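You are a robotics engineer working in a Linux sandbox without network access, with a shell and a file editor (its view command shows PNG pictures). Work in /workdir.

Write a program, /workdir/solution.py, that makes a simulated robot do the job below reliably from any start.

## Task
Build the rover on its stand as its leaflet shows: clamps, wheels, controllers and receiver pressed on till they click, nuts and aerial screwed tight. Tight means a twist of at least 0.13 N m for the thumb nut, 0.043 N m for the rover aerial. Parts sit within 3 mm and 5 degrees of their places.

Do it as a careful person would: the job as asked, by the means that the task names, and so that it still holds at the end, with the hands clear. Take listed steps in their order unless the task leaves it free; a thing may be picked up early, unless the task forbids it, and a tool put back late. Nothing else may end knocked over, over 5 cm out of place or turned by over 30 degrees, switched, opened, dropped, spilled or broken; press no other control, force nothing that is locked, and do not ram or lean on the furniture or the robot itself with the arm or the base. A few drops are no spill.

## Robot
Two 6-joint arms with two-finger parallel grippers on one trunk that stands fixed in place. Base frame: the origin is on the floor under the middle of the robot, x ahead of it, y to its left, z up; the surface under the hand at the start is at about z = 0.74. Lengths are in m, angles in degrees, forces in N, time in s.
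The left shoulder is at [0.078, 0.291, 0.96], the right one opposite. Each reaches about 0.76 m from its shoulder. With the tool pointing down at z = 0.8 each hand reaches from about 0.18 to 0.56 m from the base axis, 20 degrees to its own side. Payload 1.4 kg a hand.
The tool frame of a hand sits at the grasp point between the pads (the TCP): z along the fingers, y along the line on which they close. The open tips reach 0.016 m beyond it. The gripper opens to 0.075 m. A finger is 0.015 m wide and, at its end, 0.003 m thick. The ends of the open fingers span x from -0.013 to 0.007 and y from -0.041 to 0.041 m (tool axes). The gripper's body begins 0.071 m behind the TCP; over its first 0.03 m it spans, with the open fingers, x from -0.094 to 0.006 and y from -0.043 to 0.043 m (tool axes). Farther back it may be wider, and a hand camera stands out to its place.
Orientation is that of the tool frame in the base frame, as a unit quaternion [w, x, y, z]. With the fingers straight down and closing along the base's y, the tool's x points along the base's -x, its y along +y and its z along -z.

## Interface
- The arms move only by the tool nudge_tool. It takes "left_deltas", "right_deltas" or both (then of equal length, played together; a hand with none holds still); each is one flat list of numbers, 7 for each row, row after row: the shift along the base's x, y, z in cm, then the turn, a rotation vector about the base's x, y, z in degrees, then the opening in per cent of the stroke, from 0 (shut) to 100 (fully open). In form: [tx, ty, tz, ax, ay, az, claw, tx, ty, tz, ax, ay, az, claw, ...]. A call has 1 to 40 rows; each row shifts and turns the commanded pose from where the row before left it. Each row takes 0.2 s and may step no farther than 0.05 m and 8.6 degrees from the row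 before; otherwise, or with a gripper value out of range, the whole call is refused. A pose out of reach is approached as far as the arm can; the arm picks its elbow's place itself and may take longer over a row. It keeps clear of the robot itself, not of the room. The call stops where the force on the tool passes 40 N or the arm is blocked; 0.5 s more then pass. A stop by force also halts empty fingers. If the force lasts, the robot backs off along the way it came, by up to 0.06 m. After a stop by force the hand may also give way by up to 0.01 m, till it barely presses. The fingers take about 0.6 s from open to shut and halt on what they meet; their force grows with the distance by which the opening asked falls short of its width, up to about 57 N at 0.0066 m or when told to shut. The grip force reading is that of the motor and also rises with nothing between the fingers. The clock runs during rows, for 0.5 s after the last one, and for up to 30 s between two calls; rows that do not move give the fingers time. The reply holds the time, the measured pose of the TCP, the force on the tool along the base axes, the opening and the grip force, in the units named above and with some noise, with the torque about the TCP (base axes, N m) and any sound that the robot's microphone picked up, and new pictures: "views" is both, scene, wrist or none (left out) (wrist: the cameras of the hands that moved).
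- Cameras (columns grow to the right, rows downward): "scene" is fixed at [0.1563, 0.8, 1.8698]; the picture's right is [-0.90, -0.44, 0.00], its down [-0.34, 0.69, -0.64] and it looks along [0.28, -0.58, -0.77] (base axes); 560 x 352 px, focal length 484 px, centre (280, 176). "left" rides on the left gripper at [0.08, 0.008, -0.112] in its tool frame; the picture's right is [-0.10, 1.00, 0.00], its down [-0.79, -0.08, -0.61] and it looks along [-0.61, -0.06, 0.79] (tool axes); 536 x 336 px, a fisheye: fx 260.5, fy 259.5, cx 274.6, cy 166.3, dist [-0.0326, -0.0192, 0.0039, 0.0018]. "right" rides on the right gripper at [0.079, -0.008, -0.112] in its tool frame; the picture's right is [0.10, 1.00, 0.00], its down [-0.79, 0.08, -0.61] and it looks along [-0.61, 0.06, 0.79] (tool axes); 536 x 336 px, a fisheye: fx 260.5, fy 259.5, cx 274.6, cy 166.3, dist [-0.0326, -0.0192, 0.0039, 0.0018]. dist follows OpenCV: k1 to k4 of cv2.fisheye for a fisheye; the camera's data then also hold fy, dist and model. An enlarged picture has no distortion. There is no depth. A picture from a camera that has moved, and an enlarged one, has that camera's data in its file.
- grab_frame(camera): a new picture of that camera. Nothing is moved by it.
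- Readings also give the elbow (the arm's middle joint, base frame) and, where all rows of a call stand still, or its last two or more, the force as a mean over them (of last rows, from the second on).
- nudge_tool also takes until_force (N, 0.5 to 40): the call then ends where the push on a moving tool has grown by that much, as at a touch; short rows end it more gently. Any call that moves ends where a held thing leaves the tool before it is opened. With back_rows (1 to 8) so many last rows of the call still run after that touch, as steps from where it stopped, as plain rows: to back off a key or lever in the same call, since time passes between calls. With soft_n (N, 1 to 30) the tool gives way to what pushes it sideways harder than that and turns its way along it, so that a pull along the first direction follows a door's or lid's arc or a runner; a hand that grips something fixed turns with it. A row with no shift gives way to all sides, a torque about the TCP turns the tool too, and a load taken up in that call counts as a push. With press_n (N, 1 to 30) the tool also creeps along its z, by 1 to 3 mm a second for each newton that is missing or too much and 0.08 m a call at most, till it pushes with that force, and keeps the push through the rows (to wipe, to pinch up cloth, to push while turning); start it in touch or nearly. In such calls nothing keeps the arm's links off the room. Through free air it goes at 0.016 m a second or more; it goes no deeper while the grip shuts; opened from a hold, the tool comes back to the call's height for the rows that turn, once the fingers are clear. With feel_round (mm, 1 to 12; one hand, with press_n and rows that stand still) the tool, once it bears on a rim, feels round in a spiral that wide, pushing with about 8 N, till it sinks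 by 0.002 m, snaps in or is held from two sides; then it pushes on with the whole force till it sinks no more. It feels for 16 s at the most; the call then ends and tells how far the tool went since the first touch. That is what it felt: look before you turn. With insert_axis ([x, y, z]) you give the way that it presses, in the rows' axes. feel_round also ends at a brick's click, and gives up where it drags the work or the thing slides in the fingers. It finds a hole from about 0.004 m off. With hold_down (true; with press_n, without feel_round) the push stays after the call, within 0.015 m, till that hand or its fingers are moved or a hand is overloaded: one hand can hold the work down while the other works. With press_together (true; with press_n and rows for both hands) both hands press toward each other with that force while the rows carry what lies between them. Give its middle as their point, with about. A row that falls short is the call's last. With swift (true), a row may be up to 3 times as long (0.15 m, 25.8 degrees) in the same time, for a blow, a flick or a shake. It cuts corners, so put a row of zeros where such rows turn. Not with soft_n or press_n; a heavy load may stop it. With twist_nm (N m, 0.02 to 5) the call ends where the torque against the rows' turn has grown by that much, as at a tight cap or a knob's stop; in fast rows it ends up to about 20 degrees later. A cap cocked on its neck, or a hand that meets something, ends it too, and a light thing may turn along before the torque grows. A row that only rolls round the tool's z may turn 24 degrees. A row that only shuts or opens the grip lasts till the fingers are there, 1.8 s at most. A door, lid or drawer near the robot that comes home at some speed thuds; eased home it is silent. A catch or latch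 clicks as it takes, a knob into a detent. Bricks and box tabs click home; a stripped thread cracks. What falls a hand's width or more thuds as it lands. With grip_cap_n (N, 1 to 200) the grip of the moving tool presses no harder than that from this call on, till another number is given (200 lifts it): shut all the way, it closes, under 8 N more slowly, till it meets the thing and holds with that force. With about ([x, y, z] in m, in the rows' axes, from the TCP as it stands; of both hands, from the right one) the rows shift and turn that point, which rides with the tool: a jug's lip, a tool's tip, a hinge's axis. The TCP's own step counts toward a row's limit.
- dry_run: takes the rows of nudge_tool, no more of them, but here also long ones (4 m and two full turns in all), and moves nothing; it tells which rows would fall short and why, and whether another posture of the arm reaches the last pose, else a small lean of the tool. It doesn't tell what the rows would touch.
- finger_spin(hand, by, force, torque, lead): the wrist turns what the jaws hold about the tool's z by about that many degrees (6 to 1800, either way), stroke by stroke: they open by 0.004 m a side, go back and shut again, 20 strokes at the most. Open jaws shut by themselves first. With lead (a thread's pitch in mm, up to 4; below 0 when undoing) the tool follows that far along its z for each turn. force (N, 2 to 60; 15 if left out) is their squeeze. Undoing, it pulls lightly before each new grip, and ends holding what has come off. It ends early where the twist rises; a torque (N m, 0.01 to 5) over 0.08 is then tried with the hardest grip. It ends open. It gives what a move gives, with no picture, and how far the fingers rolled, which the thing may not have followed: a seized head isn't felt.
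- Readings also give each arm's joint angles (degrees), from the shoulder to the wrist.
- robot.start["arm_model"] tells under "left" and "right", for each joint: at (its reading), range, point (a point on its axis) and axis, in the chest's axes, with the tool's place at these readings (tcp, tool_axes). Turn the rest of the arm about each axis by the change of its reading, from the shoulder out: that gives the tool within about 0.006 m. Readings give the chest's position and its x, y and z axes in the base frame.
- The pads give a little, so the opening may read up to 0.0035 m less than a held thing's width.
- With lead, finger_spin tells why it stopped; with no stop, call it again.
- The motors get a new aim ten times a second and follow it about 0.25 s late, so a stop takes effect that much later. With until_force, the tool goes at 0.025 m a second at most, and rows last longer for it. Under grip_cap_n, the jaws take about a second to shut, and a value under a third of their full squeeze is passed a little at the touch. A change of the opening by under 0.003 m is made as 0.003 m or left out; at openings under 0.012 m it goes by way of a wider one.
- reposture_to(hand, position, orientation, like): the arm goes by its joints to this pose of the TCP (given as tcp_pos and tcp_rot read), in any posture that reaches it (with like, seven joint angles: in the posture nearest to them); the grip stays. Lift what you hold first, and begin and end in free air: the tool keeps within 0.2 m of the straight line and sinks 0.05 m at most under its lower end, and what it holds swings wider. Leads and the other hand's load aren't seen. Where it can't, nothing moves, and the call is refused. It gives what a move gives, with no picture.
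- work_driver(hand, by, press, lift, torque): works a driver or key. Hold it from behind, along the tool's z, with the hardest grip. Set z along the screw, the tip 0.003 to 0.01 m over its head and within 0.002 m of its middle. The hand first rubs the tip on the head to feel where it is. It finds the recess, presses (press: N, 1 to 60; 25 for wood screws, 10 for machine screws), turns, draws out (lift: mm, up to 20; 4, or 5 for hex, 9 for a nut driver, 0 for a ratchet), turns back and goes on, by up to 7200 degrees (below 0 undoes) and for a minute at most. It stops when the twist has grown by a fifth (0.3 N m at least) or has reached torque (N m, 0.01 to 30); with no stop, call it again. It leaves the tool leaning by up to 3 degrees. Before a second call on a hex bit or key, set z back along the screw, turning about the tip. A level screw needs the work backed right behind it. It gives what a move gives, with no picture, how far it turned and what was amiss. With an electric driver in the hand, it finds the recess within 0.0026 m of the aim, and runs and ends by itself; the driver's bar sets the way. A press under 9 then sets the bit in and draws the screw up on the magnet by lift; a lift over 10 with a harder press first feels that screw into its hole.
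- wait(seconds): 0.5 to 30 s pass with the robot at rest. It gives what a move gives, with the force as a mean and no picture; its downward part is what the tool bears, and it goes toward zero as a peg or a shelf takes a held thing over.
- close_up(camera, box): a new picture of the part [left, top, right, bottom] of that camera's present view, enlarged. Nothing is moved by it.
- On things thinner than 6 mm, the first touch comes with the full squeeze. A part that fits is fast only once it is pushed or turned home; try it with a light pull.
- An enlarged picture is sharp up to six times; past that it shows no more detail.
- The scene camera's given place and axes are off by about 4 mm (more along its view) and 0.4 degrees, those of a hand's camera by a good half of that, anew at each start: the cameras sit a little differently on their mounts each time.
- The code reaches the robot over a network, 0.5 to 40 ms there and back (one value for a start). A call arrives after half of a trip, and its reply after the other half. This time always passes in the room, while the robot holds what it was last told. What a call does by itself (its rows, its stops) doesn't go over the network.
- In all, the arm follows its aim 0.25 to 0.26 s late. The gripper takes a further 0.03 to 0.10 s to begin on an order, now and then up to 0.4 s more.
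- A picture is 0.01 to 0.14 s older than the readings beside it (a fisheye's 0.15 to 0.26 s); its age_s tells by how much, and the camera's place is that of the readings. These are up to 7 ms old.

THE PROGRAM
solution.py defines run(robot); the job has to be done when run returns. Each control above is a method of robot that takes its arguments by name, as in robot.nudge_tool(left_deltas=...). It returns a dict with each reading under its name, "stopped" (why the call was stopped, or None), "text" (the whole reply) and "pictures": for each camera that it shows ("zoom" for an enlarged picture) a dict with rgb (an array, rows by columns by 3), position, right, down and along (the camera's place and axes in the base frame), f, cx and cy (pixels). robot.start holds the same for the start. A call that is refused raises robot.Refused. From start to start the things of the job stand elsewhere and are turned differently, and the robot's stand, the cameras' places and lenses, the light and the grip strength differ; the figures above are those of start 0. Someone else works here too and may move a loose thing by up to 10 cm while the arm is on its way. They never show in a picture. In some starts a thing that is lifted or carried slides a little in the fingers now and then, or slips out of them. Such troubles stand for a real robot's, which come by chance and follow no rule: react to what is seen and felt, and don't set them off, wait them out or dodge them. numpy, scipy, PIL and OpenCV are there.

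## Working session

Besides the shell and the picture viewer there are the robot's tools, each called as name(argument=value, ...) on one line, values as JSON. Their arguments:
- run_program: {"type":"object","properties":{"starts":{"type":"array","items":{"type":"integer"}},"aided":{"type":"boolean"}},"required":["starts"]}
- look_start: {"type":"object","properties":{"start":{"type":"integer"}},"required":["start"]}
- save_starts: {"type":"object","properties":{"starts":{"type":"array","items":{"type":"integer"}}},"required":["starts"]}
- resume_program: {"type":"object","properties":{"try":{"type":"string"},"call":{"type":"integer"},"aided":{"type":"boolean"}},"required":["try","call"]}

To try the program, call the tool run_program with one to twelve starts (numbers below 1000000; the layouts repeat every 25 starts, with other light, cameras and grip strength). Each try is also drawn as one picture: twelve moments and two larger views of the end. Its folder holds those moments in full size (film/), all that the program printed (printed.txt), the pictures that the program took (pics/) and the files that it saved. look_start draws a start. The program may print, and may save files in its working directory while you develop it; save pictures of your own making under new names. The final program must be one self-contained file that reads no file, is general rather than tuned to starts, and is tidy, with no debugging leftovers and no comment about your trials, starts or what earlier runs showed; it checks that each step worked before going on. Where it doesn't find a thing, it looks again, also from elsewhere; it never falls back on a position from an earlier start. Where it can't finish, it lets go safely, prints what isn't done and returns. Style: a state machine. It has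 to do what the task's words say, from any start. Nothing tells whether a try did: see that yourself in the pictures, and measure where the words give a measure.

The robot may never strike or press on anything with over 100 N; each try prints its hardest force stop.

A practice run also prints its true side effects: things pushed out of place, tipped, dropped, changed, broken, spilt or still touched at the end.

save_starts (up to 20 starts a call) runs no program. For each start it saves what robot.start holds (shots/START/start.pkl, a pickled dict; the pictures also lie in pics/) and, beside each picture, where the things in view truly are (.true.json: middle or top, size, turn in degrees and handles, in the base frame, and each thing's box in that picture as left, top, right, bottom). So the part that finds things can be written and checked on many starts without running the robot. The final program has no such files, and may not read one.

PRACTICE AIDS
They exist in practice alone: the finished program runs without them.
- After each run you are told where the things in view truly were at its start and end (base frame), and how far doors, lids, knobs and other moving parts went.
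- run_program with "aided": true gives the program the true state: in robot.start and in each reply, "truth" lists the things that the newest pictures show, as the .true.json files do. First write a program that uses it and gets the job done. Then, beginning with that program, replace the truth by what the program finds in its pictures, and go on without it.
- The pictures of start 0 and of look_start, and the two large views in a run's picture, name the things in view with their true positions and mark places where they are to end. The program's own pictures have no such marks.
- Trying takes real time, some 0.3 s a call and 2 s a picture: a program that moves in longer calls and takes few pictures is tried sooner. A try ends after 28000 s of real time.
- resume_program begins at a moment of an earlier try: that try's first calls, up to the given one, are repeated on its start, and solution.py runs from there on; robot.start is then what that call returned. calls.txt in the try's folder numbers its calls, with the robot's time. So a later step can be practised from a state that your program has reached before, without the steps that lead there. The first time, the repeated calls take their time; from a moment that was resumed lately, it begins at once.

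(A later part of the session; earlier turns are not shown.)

```bash
cd /workdir; cat src/d_arms.py; cat src/e_world.py; cat /tmp/s.sh /tmp/l.sh; cat dev/full.py; cat dev/resume.txt
```

```text
from c_vision import *  #dev


# ---------------------------------------------------------------- the arms and their calibration

STROKE = 0.075
PLAY = 0.11
HOME = np.array([0, 10, 90, 80, 90, 0.0])
LAG = np.array([0.11, 0.33, 0.16, 0.13, 0.14, 0.14])
STIFFNESS = np.array([1.4, 1.4, 1.4, 0.175, 0.175, 0.175])
MOST_LAG, MOST_FORCE = 21, 34
ELBOW_ROOM = 30
PRESSES = (5, 12, 18, 24, 28, 32)
SLANTS = np.array([r * rz(a)[:2, 0] for r in np.arange(0, 0.36, 0.025) for a in range(0, 360, 15)])


class Trouble(Exception):
    """A step did not come off as planned."""


def steps_between(A, B, length, angle):
    """Poses on the straight way from A to B, at most that many metres and degrees apart."""
    way, turn = B[:3, 3] - A[:3, 3], turn_vector(B[:3, :3] @ A[:3, :3].T)
    n = int(max(np.linalg.norm(way) / length, np.linalg.norm(turn) / angle)) + 1
    return [pose(turn_matrix(turn * k / n) @ A[:3, :3], A[:3, 3] + way * k / n) for k in range(1, n + 1)]


def gap(A, B):
    """The turn (degrees) and the shift (millimetres) from A to B, along the base's axes."""
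    return np.r_[turn_vector(B[:3, :3] @ A[:3, :3].T), (B[:3, 3] - A[:3, 3]) / MM]


def beyond(M, x):
    """The pose whose gap from M is x."""
    return pose(turn_matrix(x[:3]) @ M[:3, :3], M[:3, 3] + x[3:] * MM)


class Arm:
    """One arm. 'read' and 'aim' are poses as the robot counts them; all others are true poses."""

    def __init__(self, hand, robot):
        self.hand, self.robot = hand, robot
        self.calibration, self.play, self.yaw = Calibration(hand), 0.0, None
        self.claw, self.load, self.clicked, self.sag = 100.0, None, False, np.zeros(3)
        self.lens = {k: robot.start['pictures'][hand][k] for k in ('f', 'cx', 'cy')}
        self.update(robot.start)
        self.aim, self.adrift, self.other, self.tried = self.read, False, None, []
        self.mount = inv(self.read) @ camera_pose(robot.start['pictures'][hand])

    def update(self, reply):
        w, x, y, z = reply[self.hand + '_tcp_rot']
        self.read = pose(Rotation.from_quat([x, y, z, w]).as_matrix(), reply[self.hand + '_tcp_pos'])
        self.q = np.delete(np.array(reply[self.hand + '_joint angles'], float), 2)
        self.width = reply[self.hand + '_grip_width']
        self.force = np.array(reply.get(self.hand + '_mean force', reply[self.hand + '_wrist_force']), float)
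        self.torque = np.array(reply[self.hand + '_torque'], float)
        yaw = inverse(self.hand, self.read)[0]
        self.play = float(np.clip(self.play - (yaw - (self.yaw or yaw)), -PLAY, PLAY))
        self.yaw = yaw

    @property
    def pose(self):
        return self.calibration.tool(self)

    def joints(self, M):
        """The joint readings at which the tool truly stands at a pose, or at each of a stack of poses."""
        base, tool = self.calibration.ends()
        return inverse(self.hand, inv(base) @ M @ inv(tool)) - self.calibration.offsets(self.play)

    def at(self, q):
        base, tool = self.calibration.ends()
        return base @ forward(self.hand, q + self.calibration.offsets(self.play)) @ tool

    def room(self, M, elbow=ELBOW_ROOM):
        """How many degrees the joints keep from their ends at a pose, or at a stack of poses; below 0 is out of reach."""
        q = self.joints(M)
        return np.minimum(np.minimum(q - LOW, HIGH - q).min(-1), q[..., 2] + min(self.calibration.x[2], 0) - elbow)

    def strain(self, T, room):
        """The cost of tool poses: it grows near the ends of the arm's reach, and near poses that this step has tried."""
        apart = [((T - M)[..., :3, :] / (0.3, 0.3, 0.3, 0.015)) ** 2 for M in self.tried]
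        return 1.5 * np.exp(-np.abs(room) / 8) + sum(2 * np.exp(-d.sum((-1, -2))) for d in apart)

    def restate_aim(self):
        """Gives the robot the aim outright: a call that ends early leaves it with one that the readings do not show."""
        x, y, z, w = Rotation.from_matrix(self.aim[:3, :3]).as_quat().tolist()
        self.adrift = False
        with contextlib.suppress(self.robot.Refused):
            self.update(self.robot.reposture_to(hand=self.hand, position=self.aim[:3, 3].tolist(), orientation=[w, x, y, z],
                                                like=np.insert(inverse(self.hand, self.aim), 2, 0).tolist()))

    def send(self, aims, still=0, **options):
        """Plays aims as rows, then stands still; returns why the call ended early, if it did."""
        if self.adrift:
            self.restate_aim()
        rows = []
        for M in aims:
            for way in steps_between(self.aim, M, 0.048, 8.4):
                for step in steps_between(self.aim, reachable(self.hand, way), 0.049, 8.5):
                    x = gap(self.aim, step)
                    rows.append([*(x[3:] / 10), *x[:3], self.claw])
                    self.aim = step
        rows += [[0, 0, 0, 0, 0, 0, self.claw]] * still
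        for i in range(0, len(rows), 40):
            deltas = {self.hand + '_deltas': [float(v) for row in rows[i:i + 40] for v in row]}
            reply = self.robot.nudge_tool(**deltas, **options)
            self.update(reply)
            self.clicked |= any(word in str(reply.get('heard')) for word in ('snap', 'click'))
            stopped = reply['stopped'] or ('out of reach' in reply['text'] or self.q[2] < 12) and 'fell short'
            if stopped:
                self.aim, self.adrift, self.other.adrift = reachable(self.hand, self.read), True, True
                return stopped
        return None

    def led(self, poses):
        """Aims for a way through poses, with each joint led by as much as its friction holds it back."""
        q = self.joints(np.array([self.pose, *poses]))
        ways = np.diff(q, axis=0)
        return [nudged(forward(self.hand, a), self.sag) for a in q[1:] + LAG * np.tanh(ways * len(ways) / 0.08)]

    def follow(self, poses, still=1):
        stopped = self.send(self.led(poses), still)
        if stopped and 'left the tool' in stopped and not self.load:
            stopped = self.send(self.led(poses[np.argmin([np.abs(gap(self.pose, M)).sum() for M in poses]):]), still)
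        if stopped:
            raise Trouble(f'the {self.hand} arm {stopped}')

    def line(self, M, step=0.012, still=1):
        self.follow(steps_between(self.pose, M, step, 400 * step), still)

    def allow_for(self, miss):
        self.sag = np.clip(self.sag + 0.4 * miss, -2.5 * MM, 2.5 * MM)

    def settle(self, M, slack, point=np.eye(4), tries=3):
        """Goes to M anew until a frame on the tool rests within slack (millimetres along the base's axes) of its place."""
        for _ in range(tries):
            miss = (M @ point - self.pose @ point)[:3, 3]
            if (np.abs(miss) < np.array(slack) * MM).all():
                break
            self.allow_for(miss)
            self.line(M, still=0)

    def motions(self, M, point):
        """How each joint moves a point on the tool, which stands at M."""
        at = inv(self.calibration.ends()[0]) @ pose(None, point)
        return joint_motions(self.hand, self.joints(M) + self.calibration.offsets(self.play), at)

    def pushing(self, M, force, point, twist=0.0):
        """The aim that makes the soft joints, held at M, press with force (N) at point and twist about the vertical."""
        motions = self.motions(M, point)
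        torques = motions[3:].T @ np.asarray(force, float) * MM * 180 / np.pi + motions[2] * twist
        return forward(self.hand, self.joints(M) + torques / STIFFNESS)

    def straightest(self, M, push, point, force):
        """A force with that part along push, slanted no more than is needed to keep the wrist's lag behind its aim
        moderate and the aim within the joints' ranges; and the share by which it still goes beyond that."""
        motions = self.motions(M, point)
        forces = force * (push + SLANTS @ square_to(push))
        bends = forces @ motions[3:] * MM * 180 / np.pi / STIFFNESS
        q = self.joints(M) + bends
        shares = np.max([np.linalg.norm(bends @ motions[:3].T, axis=1) / MOST_LAG, np.linalg.norm(forces, axis=1) / MOST_FORCE,
                         1 + np.maximum(LOW - q, q - HIGH).max(1).clip(0) / 6], axis=0)
        return forces[shares.argmin()], shares.min() - 1

    def lean_on(self, M, force, point, steps=2, still=1):
        """Leans, held at the tool pose M, with a force at a point."""
        way = gap(self.aim, self.pushing(M, force, point))
        return self.send([beyond(self.aim, way * k / steps) for k in range(1, steps + 1)], still)

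    def press(self, M, push, point, forces=PRESSES):
        """Presses at a point along the direction push, ever harder, until something clicks. Each press eases off
        within its call, since an arm that ends a call far behind its aim counts as blocked."""
        light = forces[0] * push
        self.lean_on(M, light, point)
        for force, excess in (self.straightest(M, push, point, f) for f in forces[1:]):
            if self.clicked or excess > 0.7 or np.linalg.norm(np.cross(gap(M, self.pose)[3:], push)) > 7:
                break
            if self.send([self.pushing(M, light + k * (force - light), point) for k in (0.25, 0.5, 0.7, 0.85, 1, 1, 1, 0.6, 0.25, 0)]):
                break
            say('     press', force, excess, gap(M, self.pose), self.force)  #dev
        self.lean_on(M, 0.5 * push, point, steps=3)

    def open_to(self, width, still=2, **options):
        self.claw = float(np.clip(100 * width / STROKE, 0, 100))
        self.send([], still, **options)

    def look(self, centre, radius):
        """An enlarged picture of the ball of that radius round a point."""
        p = move(inv(self.pose @ self.calibration.mount @ self.mount), np.asarray(centre, float))
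        angle, half = np.arctan2(np.hypot(p[0], p[1]), p[2]), self.lens['f'] * np.arctan(radius / np.linalg.norm(p))
        uv = self.lens['f'] * angle * (1 - 0.04 * angle ** 2) * p[:2] / (np.hypot(p[0], p[1]) + 1e-9)
        half = np.clip(half, 42, 166)
        uv = np.clip(uv + (self.lens['cx'], self.lens['cy']), half, np.array([536, 336]) - half)
        reply = self.robot.close_up(camera=self.hand, box=[int(v) for v in (*(uv - half), *(uv + half))])
        view = view_of(reply['pictures']['zoom'])
        view.arm, view.q, view.play, view.read, view.width = self, self.q, self.play, self.read, self.width
        view.local = inv(self.read) @ view.pose
        view.pose, view.tool = self.calibration.camera(view), inv(self.calibration.mount @ view.local)
        return view


class Calibration:
    """What one arm misreads: six joint offsets, its base's pose, a turn of its camera and a shift of its tool."""

    def __init__(self, hand):
        self.hand, self.sights, self.x, self.camera_shift = hand, [], np.zeros(18), np.zeros(3)
        self.pivot, hidden = pose(None, forward(hand, HOME)[:3, 3]), np.eye(18)
        hidden[9:12, :6] = -joint_motions(hand, HOME, self.pivot)[3:]
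        spread = hidden * [1, 0.8, 0.8, 3.5, 2.5, 3, 0.7, 0.7, 0.05, 10, 10, 5, 0.25, 0.25, 0.25, 1, 1, 2]
        self.covariance = spread @ spread.T
        self.prior = np.linalg.inv(self.covariance)

    def offsets(self, play):
        return self.x[:6] + np.r_[play, np.zeros(5)]

    def ends(self):
        """The errors of base and tool, as motions."""
        return self.pivot @ small_pose(self.x[6:12]) @ inv(self.pivot), shift(*self.x[15:])

    @property
    def mount(self):
        """The camera's error, as a motion in the tool's frame."""
        return pose(turn_matrix(self.x[12:15])) @ pose(None, self.camera_shift)

    def tool(self, state):
        """The true pose that goes with a reading."""
        base, tool = self.ends()
        return base @ forward(self.hand, state.q + self.offsets(state.play)) @ inv(forward(self.hand, state.q)) @ state.read @ tool

    def camera(self, view):
        return self.tool(view) @ self.mount @ view.local

    def slopes(self, view, frame):
        """How a thing at frame seems to move in the view for each number, and the noise that no number explains."""
        tool = inv(frame) @ self.tool(view)
        J = -np.c_[joint_motions(self.hand, view.q + self.offsets(view.play), inv(self.ends()[0]) @ frame),
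                   carry_over(inv(frame) @ self.pivot), carry_over(tool)]
        return J, 0.003 * np.outer(J[:, 0], J[:, 0]) + doubt([0.06, 0.06, 0.06, 0.3, 0.3, 0.3], tool)

    def doubt(self, view, frame):
        """The covariance of where the view shows a thing that stands at frame."""
        J, noise = self.slopes(view, frame)
        return J @ self.covariance @ J.T + noise

    def add(self, view, frame, fit):
        """Learns from the sight of a thing whose place is known."""
        sight = SimpleNamespace(q=view.q, play=view.play, read=view.read, local=view.local, frame=frame, pose=fit.pose,
                                covariance=np.linalg.inv(fit.information + 1e-3 * np.eye(6)))
        self.sights = self.sights[:8] + self.sights[8:][-14:] + [sight]
        for _ in range(3 if len(self.sights) < 8 else 1):
            information, pull = self.prior.copy(), -self.prior @ self.x
            for sight in self.sights:
                J, noise = self.slopes(sight, sight.frame)
                miss = six_numbers(inv(sight.frame) @ self.camera(sight) @ sight.pose)
                noise = noise + sight.covariance
                odd = miss @ np.linalg.solve(noise + J @ self.covariance @ J.T, miss)
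                weight = np.linalg.inv(noise) / max(1.0, odd / 15)
                information += J.T @ weight @ J
                pull += J.T @ weight @ miss
            self.covariance = np.linalg.inv(information)
            self.x = self.x + self.covariance @ pull
from d_arms import *  #dev


# ---------------------------------------------------------------- finding things on the table

def kind(count, signs, rests=((np.eye(3), 0),), period=360):
    """How many there are, their signs (a paint, its middle in mm, its area in mm2), the ways they lie, their symmetry."""
    return SimpleNamespace(count=count, signs=signs, rests=[shift(z=z) @ pose(R) for R, z in rests], period=period)


KINDS = {
    'chassis': kind(1, [('orange', (-90, 0, 4), 100, 1500), ('dark', (0, 0, 5), 9000, 40000)], [(None, STAND / MM)]),
    'rack': kind(2, [('wood', (62, 0, 5), 5000, 26000)]),
    'holder': kind(1, [('wood', (0, 0, 5), 500, 3500)], period=90),
    'deck': kind(1, [('blue', (0, 0, 4), 3500, 16000)]),
    'battery': kind(1, [('blue', (0, 0, 12), 900, 5500)], period=180),
    'clamp': kind(2, [('orange', (0, 0, 3), 250, 2400)], [(rx(90), 7.85)]),
    'motor': kind(4, [('red', (0, 0, -14.6), 50, 600)], [(ry(90), 9.9)]),
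    'nut': kind(2, [('red', (0, 0, 7), 120, 900)], period=10),
    'controller': kind(2, [('red', (0, 0, 5), 50, 1500), ('any', (0, 0, 8), 200, 2400)], period=180),
    'receiver': kind(1, [('dark', (0, 0, 7), 200, 2000), ('any', (0, 0, 7), 300, 2400)]),
    'wheel': kind(4, [('yellow', (0, 0, 0), 200, 2500)], [(rx(-90), 27.3)], 180),
    'aerial': kind(1, [('black', (0, 0, 30), 300, 2500)], [(None, 0), (ry(90), 6)]),
}
WORK_AREA = np.array([[0.26, -0.78], [0.84, 0.56]])


def surface(solids, spacing=2.5 * MM):
    """Points along all edges of the solids, and more sparsely over their ends."""
    points = []
    for s in solids:
        ends = list(s.corners[s.edges[:, :2]])
        for ring in np.split(s.corners, 2):
            lines = [(ring[0], ring[1], ring[3], ring[2])] if len(ring) == 4 else []
            for a, b, c, d in lines:
                n = int(np.linalg.norm(b - a) / (3 * spacing)) + 2
                ends += list(zip(np.linspace(a, b, n)[1:-1], np.linspace(c, d, n)[1:-1]))
        points += [np.linspace(a, b, int(np.linalg.norm(b - a) / spacing) + 2) for a, b in ends]
    points = np.vstack(points)
    return points[np.unique(np.round(points / (0.5 * spacing)), axis=0, return_index=True)[1]]


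SURFACES = {name: surface(solids) for name, solids in MODELS.items()}


class Thing:
    """A thing that lies loose (on the table, in one of its rests), or rides on a parent: the chassis or an arm."""

    def __init__(self, name, M, merit=0.0, rest=None):
        self.name, self.local, self.parent, self.merit, self.rest = name, M, None, merit, rest
        self.home, self.spread = None, 8.0

    @property
    def pose(self):
        return self.local if self.parent is None else self.parent.pose @ self.local

    @property
    def solids(self):
        return MODELS[self.name]

    def put(self, M, parent=None):
        self.parent, self.local = parent, M if parent is None else inv(parent.pose) @ M


def with_contents(name):
    return MODELS[name] + [s.moved(M) for inner, M in CONTENTS.get(name, []) for s in MODELS[inner]]


def stretch(point):
    """How far a point lies from the nearer shoulder, as seen from above."""
    return min(np.linalg.norm(point[:2] - shoulder(hand)[:2]) for hand in SIDE)


def within_reach(point):
    return stretch(point) < 0.8 and (point[:2] > WORK_AREA[0]).all() and (point[:2] < WORK_AREA[1]).all()


def blobs(view, paint, height, areas, others):
    """The places on the table of the patches of a paint that have the right size and belong to nothing known."""
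    mask = (view.busy() if paint == 'any' else view.paints()[PAINTS.index(paint)] > 0.5).astype(np.uint8)
    for solids, M in others:
        for s in solids:
            corners = move(M, s.corners)
            if corners[:, 2].min() > 0.01 and s.paint != 'wood':
                cv2.fillConvexPoly(mask, cv2.convexHull(np.round(view.pixel(corners)).astype(np.int32)), 0)
    scale = view.f * MM / np.linalg.norm(view.ground(view.size / 2, height) - view.pose[:3, 3])
    brush = np.ones((int(2 * scale) * 2 + 1,) * 2, np.uint8)
    mask = cv2.morphologyEx(mask, cv2.MORPH_CLOSE, brush)
    if paint in ('any', 'black', 'dark'):
        mask = cv2.morphologyEx(mask, cv2.MORPH_OPEN, brush)
    _, _, stats, middles = cv2.connectedComponentsWithStats(mask)
    for pixels, uv in zip(stats[1:, 4], middles[1:]):
        point, right, below = view.ground(uv + [(0, 0), (1, 0), (0, 1)], height)
        area = pixels * abs(np.cross(right - point, below - point)[2]) / MM ** 2
        if areas[0] < area < areas[1] and within_reach(point):
            yield point


def likelihood(view, solids, fit, others):
    """How surely a fit shows the thing (0 to 1), going by its edges, its paints and how much of it is in sight."""
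    shown = len(patches(view, solids, fit.pose, others)[1]) / max(len(patches(view, solids, fit.pose)[1]), 1)
    paint = max(paint_match(view, solids, fit.pose, others), 0.6 * fit.found ** 2)
    return fit.found * paint * min(1.0, 0.3 + 1.4 * shown)


def recognise(view, name, rest, spot, point, others):
    """The best pose of a kind of thing that lies with its spot at point, and the merit of the fit."""
    sort, solids, back = KINDS[name], with_contents(name), inv(view.pose)
    size = np.linalg.norm(SURFACES[name] - spot, axis=1).max()
    scale = view.f / move(back, point)[2]
    reach = (0.009 + 0.2 * size) * scale
    view = view.crop(view.pixel(move(back, point)), reach + (size + 0.03) * scale)
    cell, finds = int(np.clip(round(size * scale / 20), 1, 4)), []
    for yaw in np.arange(0, sort.period, 10 if size > 0.05 else 15):
        M = pose(rz(yaw)) @ rest
        M[:3, 3] = point - M[:3, :3] @ spot
        edges, faces = outline(view, solids, back @ M, others, 100), patches(view, solids, back @ M, others, 70)
        if len(edges[0]) >= 12:
            step, score = slide(view, back @ M, edges, faces, cell, reach)
            M[:3, 3] += view.ground(view.pixel(move(back, point)) + step, point[2]) - point
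            finds.append((score, M))
    best = (np.eye(4), 0.0)
    for _, M in sorted(finds, key=lambda f: -f[0])[:3]:
        fit = snap(view, solids, back @ M, back @ M, doubt([0.5, 0.5, 8, 6, 6, 0.5], level(M)), others,
                   (3 * cell + 2, 2 * cell + 2, cell + 2, 3, 3, 2, 2))
        best = max(best, (view.pose @ fit.pose, likelihood(view, solids, fit, others)), key=lambda b: b[1])
    return best


def overlap(one, two):
    """Whether two things would stand in each other."""
    if 'rack' in (one.name, two.name):
        return False
    small, large = sorted((one, two), key=lambda t: np.ptp(SURFACES[t.name], axis=0).prod())
    points, shape = move(inv(large.pose) @ small.pose, SURFACES[small.name]), SURFACES[large.name]
    return np.mean(((points > shape.min(0) - MM) & (points < shape.max(0) + MM)).all(1)) > 0.12


def detect(view, names, known, others):
    """The things of these kinds that a view shows beside the known ones, best first; others may hide them."""
    finds, things = [], []
    for name in names:
        for (paint, spot, *areas), rest in itertools.product(KINDS[name].signs, KINDS[name].rests):
            spot = np.array(spot) * MM
            finds += [Thing(name, *recognise(view, name, rest, spot, point, others), rest)
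                      for point in blobs(view, paint, TABLE + move(rest, spot)[2], areas, others)]
    for thing in sorted(finds, key=lambda t: -t.merit):
        wanted = sum(t.name == thing.name for t in known + things) < KINDS[thing.name].count
        if wanted and thing.merit > 0.28 and not any(overlap(thing, t) for t in known + things):
            things.append(thing)
    return things


def overview(robot):
    """The work area as the scene camera sees it, pieced together from enlarged pictures."""
    whole = view_of(robot.start['pictures']['scene'])
    corners = np.array([(x, y, TABLE) for x in WORK_AREA[:, 0] for y in WORK_AREA[:, 1]])
    corners = move(inv(whole.pose), corners)
    uv = whole.pixel(corners)
    low, high = np.maximum(uv.min(0), 0).astype(int), np.minimum(uv.max(0), whole.size).astype(int)
    zoom = corners[:, 2].mean() / whole.f / (0.9 * MM)
    tile, area = (whole.size / zoom).astype(int), cv2.convexHull(uv.astype(np.float32))
    centre = (whole.centre - low) * zoom
    size = tuple(int(v) for v in (high - low) * zoom)
    rgb = np.zeros(size[::-1] + (3,), np.uint8)
    starts = [np.linspace(a, b - t, int((b - a - t) / (t - 4)) + 2).astype(int) for a, b, t in zip(low, high, tile)]
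    for corner in itertools.product(*starts):
        frame = (corner + tile * np.array([(0, 0), (1, 0), (1, 1), (0, 1)])).astype(np.float32)
        if cv2.intersectConvexConvex(area, frame)[0] > 0.05 * np.prod(tile):
            picture = robot.close_up(camera='scene', box=[int(v) for v in (*frame[0], *frame[2])])['pictures']['zoom']
            k = whole.f * zoom / picture['f']
            warp = np.array([[k, 0, centre[0] - k * picture['cx']], [0, k, centre[1] - k * picture['cy']]])
            cv2.warpAffine(np.ascontiguousarray(picture['rgb']), warp, size, rgb, borderMode=cv2.BORDER_TRANSPARENT)
    return View(rgb, whole.f * zoom, centre, whole.pose)
#!/bin/bash
# s.sh run start seat [pattern]
awk -v s="$3" '/STATE/{p=($5==s)} p' /workdir/runs/$1_start$2/log.txt | grep -E "${4:-.}" | sed 's/  */ /g' | cut -c1-${W:-150}
# l.sh run start from to : list traces
ls /workdir/runs/$1_start$2/tr/*.jpg | awk -F/ -v a=$3 -v b=$4 '{n=substr($NF,1,4)+0; if(n>=a&&n<=b) print}' | grep "${5:-.}"
import sys; sys.path.insert(0,'/workdir/dev')
from harness import *
from i_machine import *
ONLY={}
def run(robot):
    choose,finish=Builder.do_choose,Builder.do_finish
    def do_choose(self):
        for i,s in enumerate(self.seats): s.done|=i not in ONLY.get(start_no()%25,range(18))
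        return choose(self)
    def do_finish(self):
        if self.seat and not self.seat.done and self.seat.name!='deck':
            say('SKIPPED',self.seats.index(self.seat),self.seat.name); print('SKIPPED',self.seats.index(self.seat),self.seat.name)
            self.seat.done=True; self.visits=0
            if any(a.load for a in self.arms): finish(self)
            return 'choose'
        return finish(self)
    Builder.do_choose,Builder.do_finish=do_choose,do_finish
    begin(robot,Builder).run()
017/0167
```

```bash
cd /workdir; cat src/c_vision.py; cat dev/harness.py; cat dev/dv.py; cat dev/m.py; cat dev/ed.py; cat dev/plan.py
```

```text
from b_models import *  #dev


# ---------------------------------------------------------------- seeing

HUES = {'red': (0, 14, 0.27, 0.45), 'orange': (23, 7, 0.48, 0.6), 'wood': (32, 10, 0.15, 0.25),
        'brass': (48, 12, 0.18, 0.3), 'yellow': (48, 10, 0.3, 0.5), 'blue': (216, 16, 0.18, 0.3)}
PAINTS = list(HUES) + ['dark', 'black', 'white']
DIRECTIONS = 8


def ramp(x, low, high):
    return np.clip((x - low) / (high - low), 0, 1)


def camera_pose(picture):
    u, _, w = np.linalg.svd(np.array([picture['right'], picture['down'], picture['along']], float).T)
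    return pose(u @ w, picture['position'])


def table_colour(rgb):
    """The colour of the bare table: that of the bright and nearly grey part of a picture."""
    pixels = rgb[::4, ::4].reshape(-1, 3).astype(float) + 1
    greyish = pixels[pixels.min(1) > 0.62 * pixels.max(1)]
    pixels = greyish if len(greyish) > 50 else pixels
    level = pixels.sum(1)
    return np.median(pixels[level >= 0.7 * np.percentile(level, 85)], axis=0)


class View:
    """A picture without distortion, with the maps that models are matched against."""

    def __init__(self, rgb, f, centre, place, grey=None):
        self.rgb, self.f, self.centre, self.pose = np.asarray(rgb), f, np.array(centre, float), place
        self.size = np.array(self.rgb.shape[1::-1])
        self.smooth = cv2.GaussianBlur(self.rgb.astype(np.float32), (0, 0), 0.8)
        self.tone = np.sqrt(self.smooth + 4)
        self.grey = table_colour(self.rgb) if grey is None else grey
        self.layers = {}

    def pixel(self, points):
        return self.f * points[..., :2] / np.maximum(points[..., 2:], 1e-3) + self.centre

    def ray(self, uv):
        xy = (np.asarray(uv, float) - self.centre) / self.f
        return np.concatenate([xy, np.ones_like(xy[..., :1])], -1)

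    def inside(self, uv, margin=4):
        return (uv > margin).all(-1) & (uv < self.size - 1 - margin).all(-1)

    def crop(self, uv, half):
        low = np.maximum(uv - half, 0).astype(int)
        u, v = (slice(a, int(b + half) + 1) for a, b in zip(low, uv))
        return View(self.rgb[v, u], self.f, self.centre - low, self.pose, self.grey)

    def ground(self, uv, height):
        """Where the rays of pixels meet a level plane."""
        rays = self.ray(uv) @ self.pose[:3, :3].T
        return self.pose[:3, 3] + rays * (height - self.pose[2, 3]) / np.minimum(rays[..., 2:], -1e-3)

    def paints(self):
        """For each paint, how much each pixel looks like it (0 to 1)."""
        if 'paints' not in self.layers:
            hue, sat, val = cv2.split(cv2.cvtColor(self.smooth / self.grey.astype(np.float32), cv2.COLOR_RGB2HSV))
            maps = [ramp(np.abs(wrap(hue - h)), 1.6 * w, 0.8 * w) * ramp(sat, pale, full) * ramp(val, 0.1, 0.2)
                    for h, w, pale, full in HUES.values()]
            plain = ramp(sat, 0.55, 0.35)
            maps += [ramp(val, 0.8, 0.6) * plain, ramp(val, 0.7, 0.45) * plain, ramp(val, 0.8, 1) * ramp(sat, 0.3, 0.15)]
            self.layers['paints'] = np.array(maps, np.float32)
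        return self.layers['paints']

    def busy(self):
        """Where the picture is not the bare table."""
        if 'busy' not in self.layers:
            small = cv2.resize(self.rgb, None, fx=0.125, fy=0.125, interpolation=cv2.INTER_AREA)
            ground = cv2.resize(cv2.medianBlur(small, 41), tuple(self.size)).astype(np.float32) + 5
            ratio = (self.smooth + 5) / ground
            self.layers['busy'] = (ratio.max(2) > 1.2) | (ratio.min(2) < 0.66) | (np.ptp(ratio, axis=2) > 0.17)
        return self.layers['busy']

    def maps(self, cell):
        """Edge strength by direction, then the paints, all shrunk to cells of that many pixels."""
        if cell not in self.layers:
            def shrink(image):
                return cv2.resize(image, None, fx=1 / cell, fy=1 / cell, interpolation=cv2.INTER_AREA)
            tone = cv2.GaussianBlur(self.tone, (0, 0), 0.25 * cell + 0.3)
            gx, gy = cv2.Sobel(tone, -1, 1, 0) / 4, cv2.Sobel(tone, -1, 0, 1) / 4
            xx, xy, yy = (gx * gx).sum(2), (gx * gy).sum(2), (gy * gy).sum(2)
            angles = np.arange(DIRECTIONS) * np.pi / DIRECTIONS
            power = [xx * np.cos(a) ** 2 + yy * np.sin(a) ** 2 + xy * np.sin(2 * a) for a in angles]
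            edges = [(2 * p - xx - yy) / (xx + yy + 0.2) for p in power]
            edges = [cv2.GaussianBlur(shrink(np.maximum(e, -0.3).astype(np.float32)), (0, 0), 0.7) for e in edges]
            self.layers[cell] = np.array(edges + [shrink(p) for p in self.paints()])
        return self.layers[cell]


def view_of(picture):
    return View(picture['rgb'], picture['f'], (picture['cx'], picture['cy']), camera_pose(picture))


def cast(bodies, rays):
    """Depth, normal and paint where camera rays (z = 1) first meet bodies: (solids, pose in the camera)."""
    depth, normal, paint = np.full(len(rays), 9.0), np.zeros((len(rays), 3)), np.full(len(rays), '', 'U8')
    unit = rays / np.linalg.norm(rays, axis=1)[:, None]
    for solids, M in bodies:
        eye, local = inv(M)[:3, 3], rays @ M[:3, :3]
        for s in solids:
            c = move(M, s.centre)
            near = np.nonzero(c @ c - (unit @ c) ** 2 < s.radius ** 2)[0]
            if len(near):
                slope = local[near] @ s.normals.T
                t = (s.offsets - s.normals @ eye) / np.where(np.abs(slope) < 1e-12, 1e-12, slope)
                enter = np.where(slope < 0, t, -np.inf)
                face, first = enter.argmax(1), enter.max(1)
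                hit = (first < np.where(slope >= 0, t, np.inf).min(1)) & (first > 0) & (first < depth[near] - 1e-6)
                k = near[hit]
                depth[k], normal[k], paint[k] = first[hit], s.normals[face[hit]] @ M[:3, :3].T, s.paint
    return depth, normal, paint


def across(view, M, points, tangents):
    """The pixels of edge points and the unit normals of their edges in the picture."""
    uv = view.pixel(move(M, points))
    along = view.pixel(move(M, points + 1e-4 * tangents)) - uv
    return uv, along[:, ::-1] * (1, -1) / (np.linalg.norm(along, axis=1)[:, None] + 1e-12)


def outline(view, solids, M, others=(), count=500):
    """Points on the model's visible edges and the edges' directions, in the model's frame."""
    eye = inv(M)[:3, 3]
    ends = []
    for s in solids:
        if s.seen:
            front = s.normals @ eye > s.offsets
            one, two = front[s.edges[:, 2]], front[s.edges[:, 3]]
            ends.append(s.corners[s.edges[(one != two) | (one & s.sharp), :2]])
    A, B = np.vstack(ends).transpose(1, 0, 2)
    length = np.clip(np.linalg.norm(view.pixel(move(M, B)) - view.pixel(move(M, A)), axis=1), 1e-6, 1000)
    total = np.cumsum(length)
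    marks = np.arange(0.5, total[-1], max(3.0, total[-1] / (12 * count)))
    e = np.searchsorted(total, marks)
    points = B[e] + ((total[e] - marks) / length[e])[:, None] * (A - B)[e]
    tangents = (B - A)[e] / np.linalg.norm((B - A)[e], axis=1)[:, None]
    uv, normal = across(view, M, points, tangents)
    z = move(M, points)[:, 2]
    keep = np.nonzero(view.inside(uv) & (z > 0.02))[0]
    keep = keep[np.linspace(0, len(keep) - 1, min(len(keep), 3 * count)).astype(int)]
    points, tangents, uv, normal, z = points[keep], tangents[keep], uv[keep], normal[keep], z[keep]
    hits = cast([(solids, M), *others], view.ray(np.vstack([uv, uv - normal, uv + normal])))
    depth, facing, paint = (a.reshape((3, len(points)) + a.shape[1:]) for a in hits)
    differ = ((np.abs(depth[1] - depth[2]) > 12 * z / view.f) | ((facing[1] * facing[2]).sum(1) < 0.85)
              | (paint[1] != paint[2]))
    keep = (depth[0] > z - 0.2 * MM) & differ & (paint[1:] != 'finger').all(0)
    return points[keep], tangents[keep]


def patches(view, solids, M, others=(), count=150):
    """Points spread over the model's visible painted faces (in its frame), and the number of their paint."""
    uv = view.pixel(move(M, np.vstack([s.corners for s in solids])))
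    low, high = np.clip(uv.min(0), 0, view.size), np.clip(uv.max(0), 0, view.size)
    step = max(np.sqrt(np.prod(high - low) / (2.5 * count)), 1.0)
    grid = np.stack(np.meshgrid(*[np.arange(a, b + 1, step) for a, b in zip(low, high)]), -1).reshape(-1, 2)
    rays = view.ray(grid)
    depth, _, paint = cast([(solids, M)], rays)
    keep = np.isin(paint, PAINTS) & (depth < cast(others, rays)[0])
    return move(inv(M), rays[keep] * depth[keep, None]), np.array([PAINTS.index(p) for p in paint[keep]], int)


def paint_match(view, solids, M, others=()):
    """How well the picture has the model's paints where the model is (0 to 1); small patches count extra."""
    points, paint = patches(view, solids, M, others, 400)
    if len(points) < 5:
        return 0.0
    u, v = np.clip(np.round(view.pixel(move(M, points))), 0, view.size - 1).astype(int).T
    return float(np.average(view.paints()[paint, v, u], weights=np.bincount(paint)[paint] ** -0.6))


def find_edges(view, uv, normal, reach):
    """The offset along each normal to the likeliest edge within reach (pixels), and that edge's strength."""
    steps = np.arange(-np.ceil(reach) - 2, np.ceil(reach) + 2.5)
    along = normal[:, ::-1] * (1, -1)
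    grid = (uv[:, None, None] + normal[:, None, None] * steps[:, None, None]
            + along[:, None, None] * np.arange(-3, 3.1, 1.5)[:, None])
    profile = cv2.remap(view.tone, grid.reshape(len(uv), -1, 2).astype(np.float32), None, cv2.INTER_LINEAR,
                        borderMode=cv2.BORDER_REPLICATE).reshape(grid.shape[:3] + (3,)).mean(2)
    g = np.linalg.norm(profile[:, 2:] - profile[:, :-2], axis=2)
    peak = (g[:, 1:-1] >= g[:, :-2]) & (g[:, 1:-1] >= g[:, 2:])
    k = (peak * np.minimum(g[:, 1:-1], 1.5) * np.exp(-(steps[2:-2] / reach) ** 2)).argmax(1)
    i = np.arange(len(uv))
    a, b, c = g[i, k], g[i, k + 1], g[i, k + 2]
    return steps[k + 2] + np.clip(0.5 * (a - c) / np.minimum(a - 2 * b + c, -1e-6), -1, 1), b * peak[i, k]


class Fit:
    """A model's pose in the camera, what the edges tell about it, and the share of them that was found."""

    def __init__(self, M, information=None, found=0.0, surprise=0.0):
        self.pose, self.information, self.found, self.surprise = M, information, found, surprise

    def merit(self):
        return self.found - 0.004 * self.surprise


def snap(view, solids, M, guess, covariance, others=(), reaches=(6, 5, 4, 3, 3, 2, 2)):
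    """Pulls a model from the pose M onto the picture's edges, held by the guess and its covariance."""
    prior = np.linalg.inv(covariance)
    for i, reach in enumerate(reaches):
        if i in (0, len(reaches) - 3):
            points, tangents = outline(view, solids, M, others)
            if len(points) < 12:
                return Fit(M)
        uv, normal = across(view, M, points, tangents)
        offset, strength = find_edges(view, uv, normal, reach)
        p = move(M, points)
        slope = np.c_[normal, -(normal * p[:, :2]).sum(1) / p[:, 2]] @ M[:3, :3] * (view.f / p[:, 2:])
        J = np.c_[np.cross(points, slope) * np.pi / 180, slope * MM]
        noise = np.hypot(0.4, 0.12 * MM * view.f / p[:, 2]) * np.sqrt(max(1.0, len(p) / 80))
        weight = np.minimum(strength / 0.6, 1) ** 2 / (1 + (2.5 * offset / reach) ** 2) ** 2 / noise ** 2
        information = J.T @ (J * weight[:, None])
        away = six_numbers(inv(guess) @ M)
        M = M @ small_pose(np.linalg.solve(information + prior, J.T @ (weight * offset) - prior @ away))
    close = np.abs(offset) < np.maximum(1.0, 0.25 * MM * view.f / p[:, 2])
    return Fit(M, information, float(np.mean(close & (strength > 0.25))), float(away @ prior @ away))


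def slide(view, M, edges, faces, cell, reach):
    """The best shift (pixels) within reach of a model's edges and paints over the picture, and its score."""
    maps = view.maps(cell)
    uv, normal = across(view, M, *edges)
    direction = np.round(np.arctan2(normal[:, 1], normal[:, 0]) / np.pi * DIRECTIONS).astype(int) % DIRECTIONS
    layer = np.r_[direction, DIRECTIONS + faces[1]]
    weight = np.r_[np.full(len(uv), 1 / max(len(uv), 1)), np.full(len(faces[1]), 0.4 / max(len(faces[1]), 1))]
    u, v = np.round((np.vstack([uv, view.pixel(move(M, faces[0]))]) + 0.5) / cell - 0.5).astype(int).T
    steps = np.arange(-int(reach / cell) - 1, int(reach / cell) + 2)
    rows = np.clip(v[:, None] + steps, 0, maps.shape[1] - 1)
    columns = np.clip(u[:, None] + steps, 0, maps.shape[2] - 1)
    score = np.tensordot(weight, maps[layer[:, None, None], rows[:, :, None], columns[:, None, :]], 1)
    score -= 0.04 * (steps[:, None] ** 2 + steps ** 2) / steps[-1] ** 2
    j, i = np.unravel_index(score.argmax(), score.shape)
    return np.array([steps[i], steps[j]]) * cell, score[j, i]


def locate(view, solids, guess, covariance, others=(), tries=60):
    """Finds a model near a guess of its pose in the camera: a wide search first, then the best finds are snapped."""
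    edges = outline(view, solids, guess, others, 150)
    if len(edges[0]) < 12:
        return Fit(guess)
    faces = patches(view, solids, guess, others, 80)
    middle = edges[0].mean(0)
    draws = np.random.default_rng(0).multivariate_normal(np.zeros(6), covariance, tries, method='eigh')
    poses = [guess] + [guess @ small_pose(x) for x in draws]
    home = view.pixel(move(guess, middle))
    reach = 2.6 * np.std([view.pixel(move(M, middle)) - home for M in poses], axis=0).max() + 4
    cell = int(np.clip(reach / 14, 2, 6))

    def centred(M, target):
        p = move(M, middle)
        return pose(None, view.ray(target) * p[2] - p) @ M

    finds = []
    for M in poses:
        step, score = slide(view, centred(M, home), edges, faces, cell, reach)
        finds.append((score, centred(M, home + step)))
    finds.sort(key=lambda f: -f[0])
    reaches = (3 * cell + 2, 2 * cell + 2, 2 * cell, 5, 4, 3, 3, 2, 2)
    best = max((snap(view, solids, M, guess, covariance, others, reaches) for _, M in finds[:5]), key=Fit.merit)
    return max([best, snap(view, solids, best.pose, guess, covariance, others)], key=Fit.merit)
"""Development only: traces, checkpoints."""
import re,sys,os,pickle,time,builtins,json
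sys.path.insert(0,'/workdir/src'); sys.path.insert(0,'/workdir/dev')
from dv import *
class Link:
    def __init__(s,robot,calls=0): s.robot=robot; s.calls=calls; s.start=robot.start; s.Refused=robot.Refused; s.t=robot.start['t']; s.log=[]
    def __getattr__(s,name):
        if name.startswith('__'): raise AttributeError(name)
        def call(**k):
            r=getattr(s.robot,name)(**k); s.calls+=1; s.t=r.get('t',s.t)
            if r.get('stopped'): say('   !',name,'stopped:',r.get('stopped'))
            for line in str(r.get('text','')).split('\n'):
                bare=re.sub(r'[-\d.]+','#',line)[:200]
                if not re.match('t:|left|right|chest|truth|stopped|stops so|# times',bare): say('   TEXT',line[:300])
            if r.get('truth'): H.truth=r['truth']
            return r
        return call
    def __reduce__(s): return (int,(s.calls,))
H=SimpleNamespace(truth=[],lines=set(),link=None,n=0,pictures=True)
def say(*a):
    with open('log.txt','a') as f: print(f'[{H.link.calls} {H.link.t:.0f}s]' if H.link else '',*[np.round(x,2) if isinstance(x,(float,np.ndarray,np.floating)) else x for x in a],file=f)
def trace(tag,view,fit,solids,others,guess,sure=0.0):
    H.n+=1; name=f'{H.link.calls:04d}_{tag}' if H.link else f'x{H.n}_{tag}'
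    while os.path.exists(f'tr/{name}.jpg'): name=name[:4]+'x'+name[4:]
    d=gap_(view.pose@guess,view.pose@fit.pose)
    say('  see',tag,'found',fit.found,'sure',sure,'surprise',round(fit.surprise,1),'moved',d)
    if H.pictures:
        os.makedirs('tr',exist_ok=True)
        Image.fromarray(draw(view,[(solids,fit.pose)],others,scale=1,text=f'{name} {fit.found:.2f}')).save(f'tr/{name}.jpg',quality=88)
        pickle.dump(dict(rgb=view.rgb,f=view.f,centre=view.centre,pose=view.pose,fit=fit.pose,guess=guess,tool=getattr(view,'tool',None),width=getattr(view,'width',None)),open(f'tr/{name}.pkl','wb'))
def gap_(A,B): return np.r_[turn_vector(B[:3,:3]@A[:3,:3].T),(B[:3,3]-A[:3,3])/MM]
def keep(name,x): pickle.dump(x,open(name+'.pkl','wb'))
def checkpoint(job,label):
    os.makedirs('ck',exist_ok=True); pickle.dump(job,open(f'ck/{H.link.calls:04d}_{label}.pkl','wb'))
builtins.say,builtins.trace,builtins.keep,builtins.checkpoint=say,trace,keep,checkpoint
def start_no(): return int(os.getcwd().split('_start')[1].split('_')[0].split('/')[0])
def truth(*names):
    for t in H.truth:
        if any(n in str(t.get('name')) for n in names): say('   TRUTH',{k:v for k,v in t.items() if k not in('size','box','handles','boxes')})
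def begin(robot,cls):
    """A fresh job, or the one saved at the moment that this run resumes from."""
    if robot.start['t']>0:
        best=None
        for f in sorted(glob.glob('/workdir/runs/*/ck/*.pkl'),key=os.path.getmtime):
            if f.split('/')[3].split('_start')[1].split('_')[0]==os.getcwd().split('_start')[1].split('_')[0] and f.split('/')[3][:3]+'/'+f.split('/')[-1][:4] in open('/workdir/dev/resume.txt').read().split(): best=f
        job=pickle.load(open(best,'rb')); H.link=Link(robot,job.robot); job.robot=H.link
        for a in job.arms: a.robot=H.link
        say('resumed',best)
        return job
    H.link=Link(robot); return cls(H.link)
import sys,os,pickle,glob,time,json
sys.path.insert(0,'/workdir/src')
from c_vision import *
from PIL import Image
np.set_printoptions(precision=2,suppress=True,linewidth=200)
def load(n):
    p=pickle.load(open(n if n.endswith('.pkl') else n+'.pkl','rb')); v=view_of(p); v.p=p; return v
def draw(view, bodies, others=(), scale=2, gamma=0.65, text=''):
    im = cv2.resize((255 * (view.rgb / 255.) ** gamma).astype(np.uint8), None, fx=scale, fy=scale, interpolation=cv2.INTER_CUBIC)
    for i, (solids, M) in enumerate(bodies):
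        if not any(s.seen for s in solids): continue
        pts = outline(view, solids, M, [b for j, b in enumerate(bodies) if j != i] + list(others), 600)[0]
        for u in (view.pixel(move(M, pts)) + 0.5) * scale - 0.5:
            cv2.circle(im, (int(u[0] * 16), int(u[1] * 16)), 8*scale, [(0, 255, 0), (255, 0, 255), (0, 255, 255)][i % 3], -1, cv2.LINE_AA, 4)
    im=np.ascontiguousarray(im[::-1, ::-1]) if im.shape[0] == im.shape[1] else im
    cv2.putText(im,text,(5,16*scale),0,0.5*scale,(255,255,0),scale)
    return im
def montage(ims,cols,out='/tmp/a.png',size=None):
    if size: ims=[cv2.resize(i,None,fx=size/max(i.shape[:2]),fy=size/max(i.shape[:2]),interpolation=cv2.INTER_AREA) for i in ims]
    h=max(i.shape[0] for i in ims); w=max(i.shape[1] for i in ims); rows=(len(ims)+cols-1)//cols; im=np.zeros((rows*h,cols*w,3),np.uint8)
    for k,a in enumerate(ims): im[k//cols*h:k//cols*h+a.shape[0],k%cols*w:k%cols*w+a.shape[1]]=a
    Image.fromarray(im).save(out)
from dv import *
# montage of trace pictures: m.py cols size files...
cols,size=int(sys.argv[1]),int(sys.argv[2])
montage([np.array(Image.open(f).convert('RGB')) for f in sys.argv[3:]],cols,size=size)
def edit(p,*pairs):
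    p='/workdir/src/'+p; s=open(p).read()
    for a,b in pairs:
        if isinstance(a,tuple):
            i=s.index(a[0]); j=s.index(a[1],i) if a[1] else len(s); s=s[:i]+b+s[j:]
        else:
            assert s.count(a)==1,(s.count(a),a); s=s.replace(a,b)
    open(p,'w').write(s)
from harness import *
from i_machine import *
import g_job
builtins.say=lambda *a:None
class Fake:
    def __init__(s,n): s.start=pickle.load(open(f'/workdir/shots/{n}/start.pkl','rb'))
def world(n):
    cks=sorted(glob.glob(f'/workdir/runs/{os.environ.get("RUN","020")}_start{n}/ck/*_choose.pkl'))
    if cks:
        w=pickle.load(open(cks[0],'rb'))
        for a in w.arms: a.tried=[]; a.adrift=False
        return w
    f=f'/tmp/world{n}.pkl'
    if os.path.exists(f): return pickle.load(open(f,'rb'))
    w=Builder(Fake(n)); w.park=lambda a:None
    rgb,ff,c,P=pickle.load(open(sorted(glob.glob(f'/workdir/runs/*_start{n}/overview.pkl'))[-1],'rb'))
    g_job.overview=lambda r:View(rgb,ff,c,P); builtins.keep=lambda *a:None
    t0=time.time(); w.look_from_above(); print('survey',time.time()-t0,w.missing()); del w.park; w.robot=None
    for a in w.arms: a.robot=None
    pickle.dump(w,open(f,'wb')); return w
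def desc(T): return f"lean{np.degrees(np.arccos(-T[2,2])):3.0f} az{heading(T[:,2]):4.0f}"
def frc(a,T,push,pt):
    F=[(f,a.straightest(T,push,pt,f)) for f in PRESSES]; F=[(f,np.linalg.norm(np.cross(v,push))/f) for f,(v,e) in F if e<=0.7] or [(0,0)]
    return f'{max([0]+[f for f,s in F if s<0.01])}/{F[-1][0]}N@{F[-1][1]:.2f}'
def bd(w,t):
    d=best_drag(w.arms,t,w.points(t),w.later_points(t)); print('   force',d and d[2]); return d and (d[0],d[1][0],d[1][-1])
def tidy(w):
    tried=[]
    while 1:
        t0=time.time()
        parts=[t for t in w.things if t.name in GRIPS and t.rest is not None and t.name!='wheel']
        t=next((t for t in sorted(parts,key=lambda t:stretch(t.pose[:3,3])) if tried.count(t.name)<4 and w.awkward(t)),None)
        if t is None: print(f'tidy done {time.time()-t0:.1f}s'); return
        tried.append(t.name); d=bd(w,t)
        print(f' TIDY {t.name} {np.round(t.pose[:2,3]*1000)} {time.time()-t0:.1f}s',d and f'{d[0].hand[0]} {desc(d[1])} {desc(d[2])} {np.round((d[2]-d[1])[:2,3]*1000)}',flush=True)
        if d: t.put(nudged(t.pose,(d[2]-d[1])[:3,3]))
        else: tried+=[t.name]*4
if __name__=='__main__':
  for n in sys.argv[1:]:
    w=world(int(n)); print('start',n,w.chassis.pose[:2,3]*1000)
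    w.seats=leaflet()
    for p in w.seats[:int(os.environ.get('UPTO',99))]:
        t0=time.time(); line=''; ts=w.loose(p.name)
        if not ts: print(p.name,'missing'); continue
        for k in range(4):
            c=w.route(ts,p)
            if c is None:
                t=ts[0]; d=bd(w,t); line+=f' DRAG{t.pose[:2,3]*1000}'
                if d is None: line+=' NONE'; break
                t.put(nudged(t.pose,(d[2]-d[1])[:3,3])); line+=f' {d[0].hand[0]} {desc(d[1])} {(d[2]-d[1])[:2,3]*1000}'; continue
            t=c.take.thing; ts=[t]
            line+=f" | {c.arm.hand[0]} w{c.take.width*1000:.0f} {desc(c.take.tool)} > {desc(c.leave.tool)} {'stage' if c.staged else 'fit'} {c.cost:.1f}"
            t.put(c.leave.part); t.home=None; t.rest=KINDS[t.name].rests[0]
            if not c.staged: break
        t.put(w.base_of(p).pose@p.home,w.chassis)
        p.done=True
        if p.name=='deck': w.frame.append(t)
        if p.finish=='squeeze':
            t1=time.time(); t.put(w.chassis.pose@nudged(p.home,MM*p.way),w.chassis); hub=p.home[:3,3]+11*MM*p.way
            V=list(itertools.islice(vices(w.arms,w.chassis.pose,hub,w.points()),3))
            for a,T,o in V[:1]:
                L=inv(w.chassis.pose)@T
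                line+=f' VICE{len(V)} {a.hand[0]} {desc(T)} yaw{heading(T[:,1])-90:.0f} tilt{np.degrees(T[2,1]):.0f} o{o*1000:.0f} at{np.round((move(L,np.array([0,0,.016]))-hub)*1000)} room{a.room(T):.0f} {time.time()-t1:.1f}s'
            if not V: line+=' NOVICE'
            t.put(w.chassis.pose@p.home,w.chassis)
        if p.finish in('poke','click','squeeze'):
            way=w.chassis.pose[:3,:3]@p.way; pt=t.pose[:3,3]+way*(move(pose(t.pose[:3,:3]),SURFACES[t.name])@way).max()
            k=next(pokes(w.arms,pt,-way,w.points(t),26),None); line+=' poke '+(f'{k[0].hand[0]} {desc(k[1])} {frc(*k,-way,pt)}' if k else 'NONE')
            if c and p.finish=='click': line+=' hand '+frc(c.arm,c.leave.tool,-way,t.pose[:3,3])
        if p.finish=='screw':
            a,T=best_arc(w.arms,Station(p.name,t.pose,w.points(t),UP)); line+=f' arc {a and a.hand[0]} {15*len(T)-15} {len(T) and desc(T[0])}'
        print(f'{p.name:10s}{time.time()-t0:4.1f}s',line,flush=True)
```

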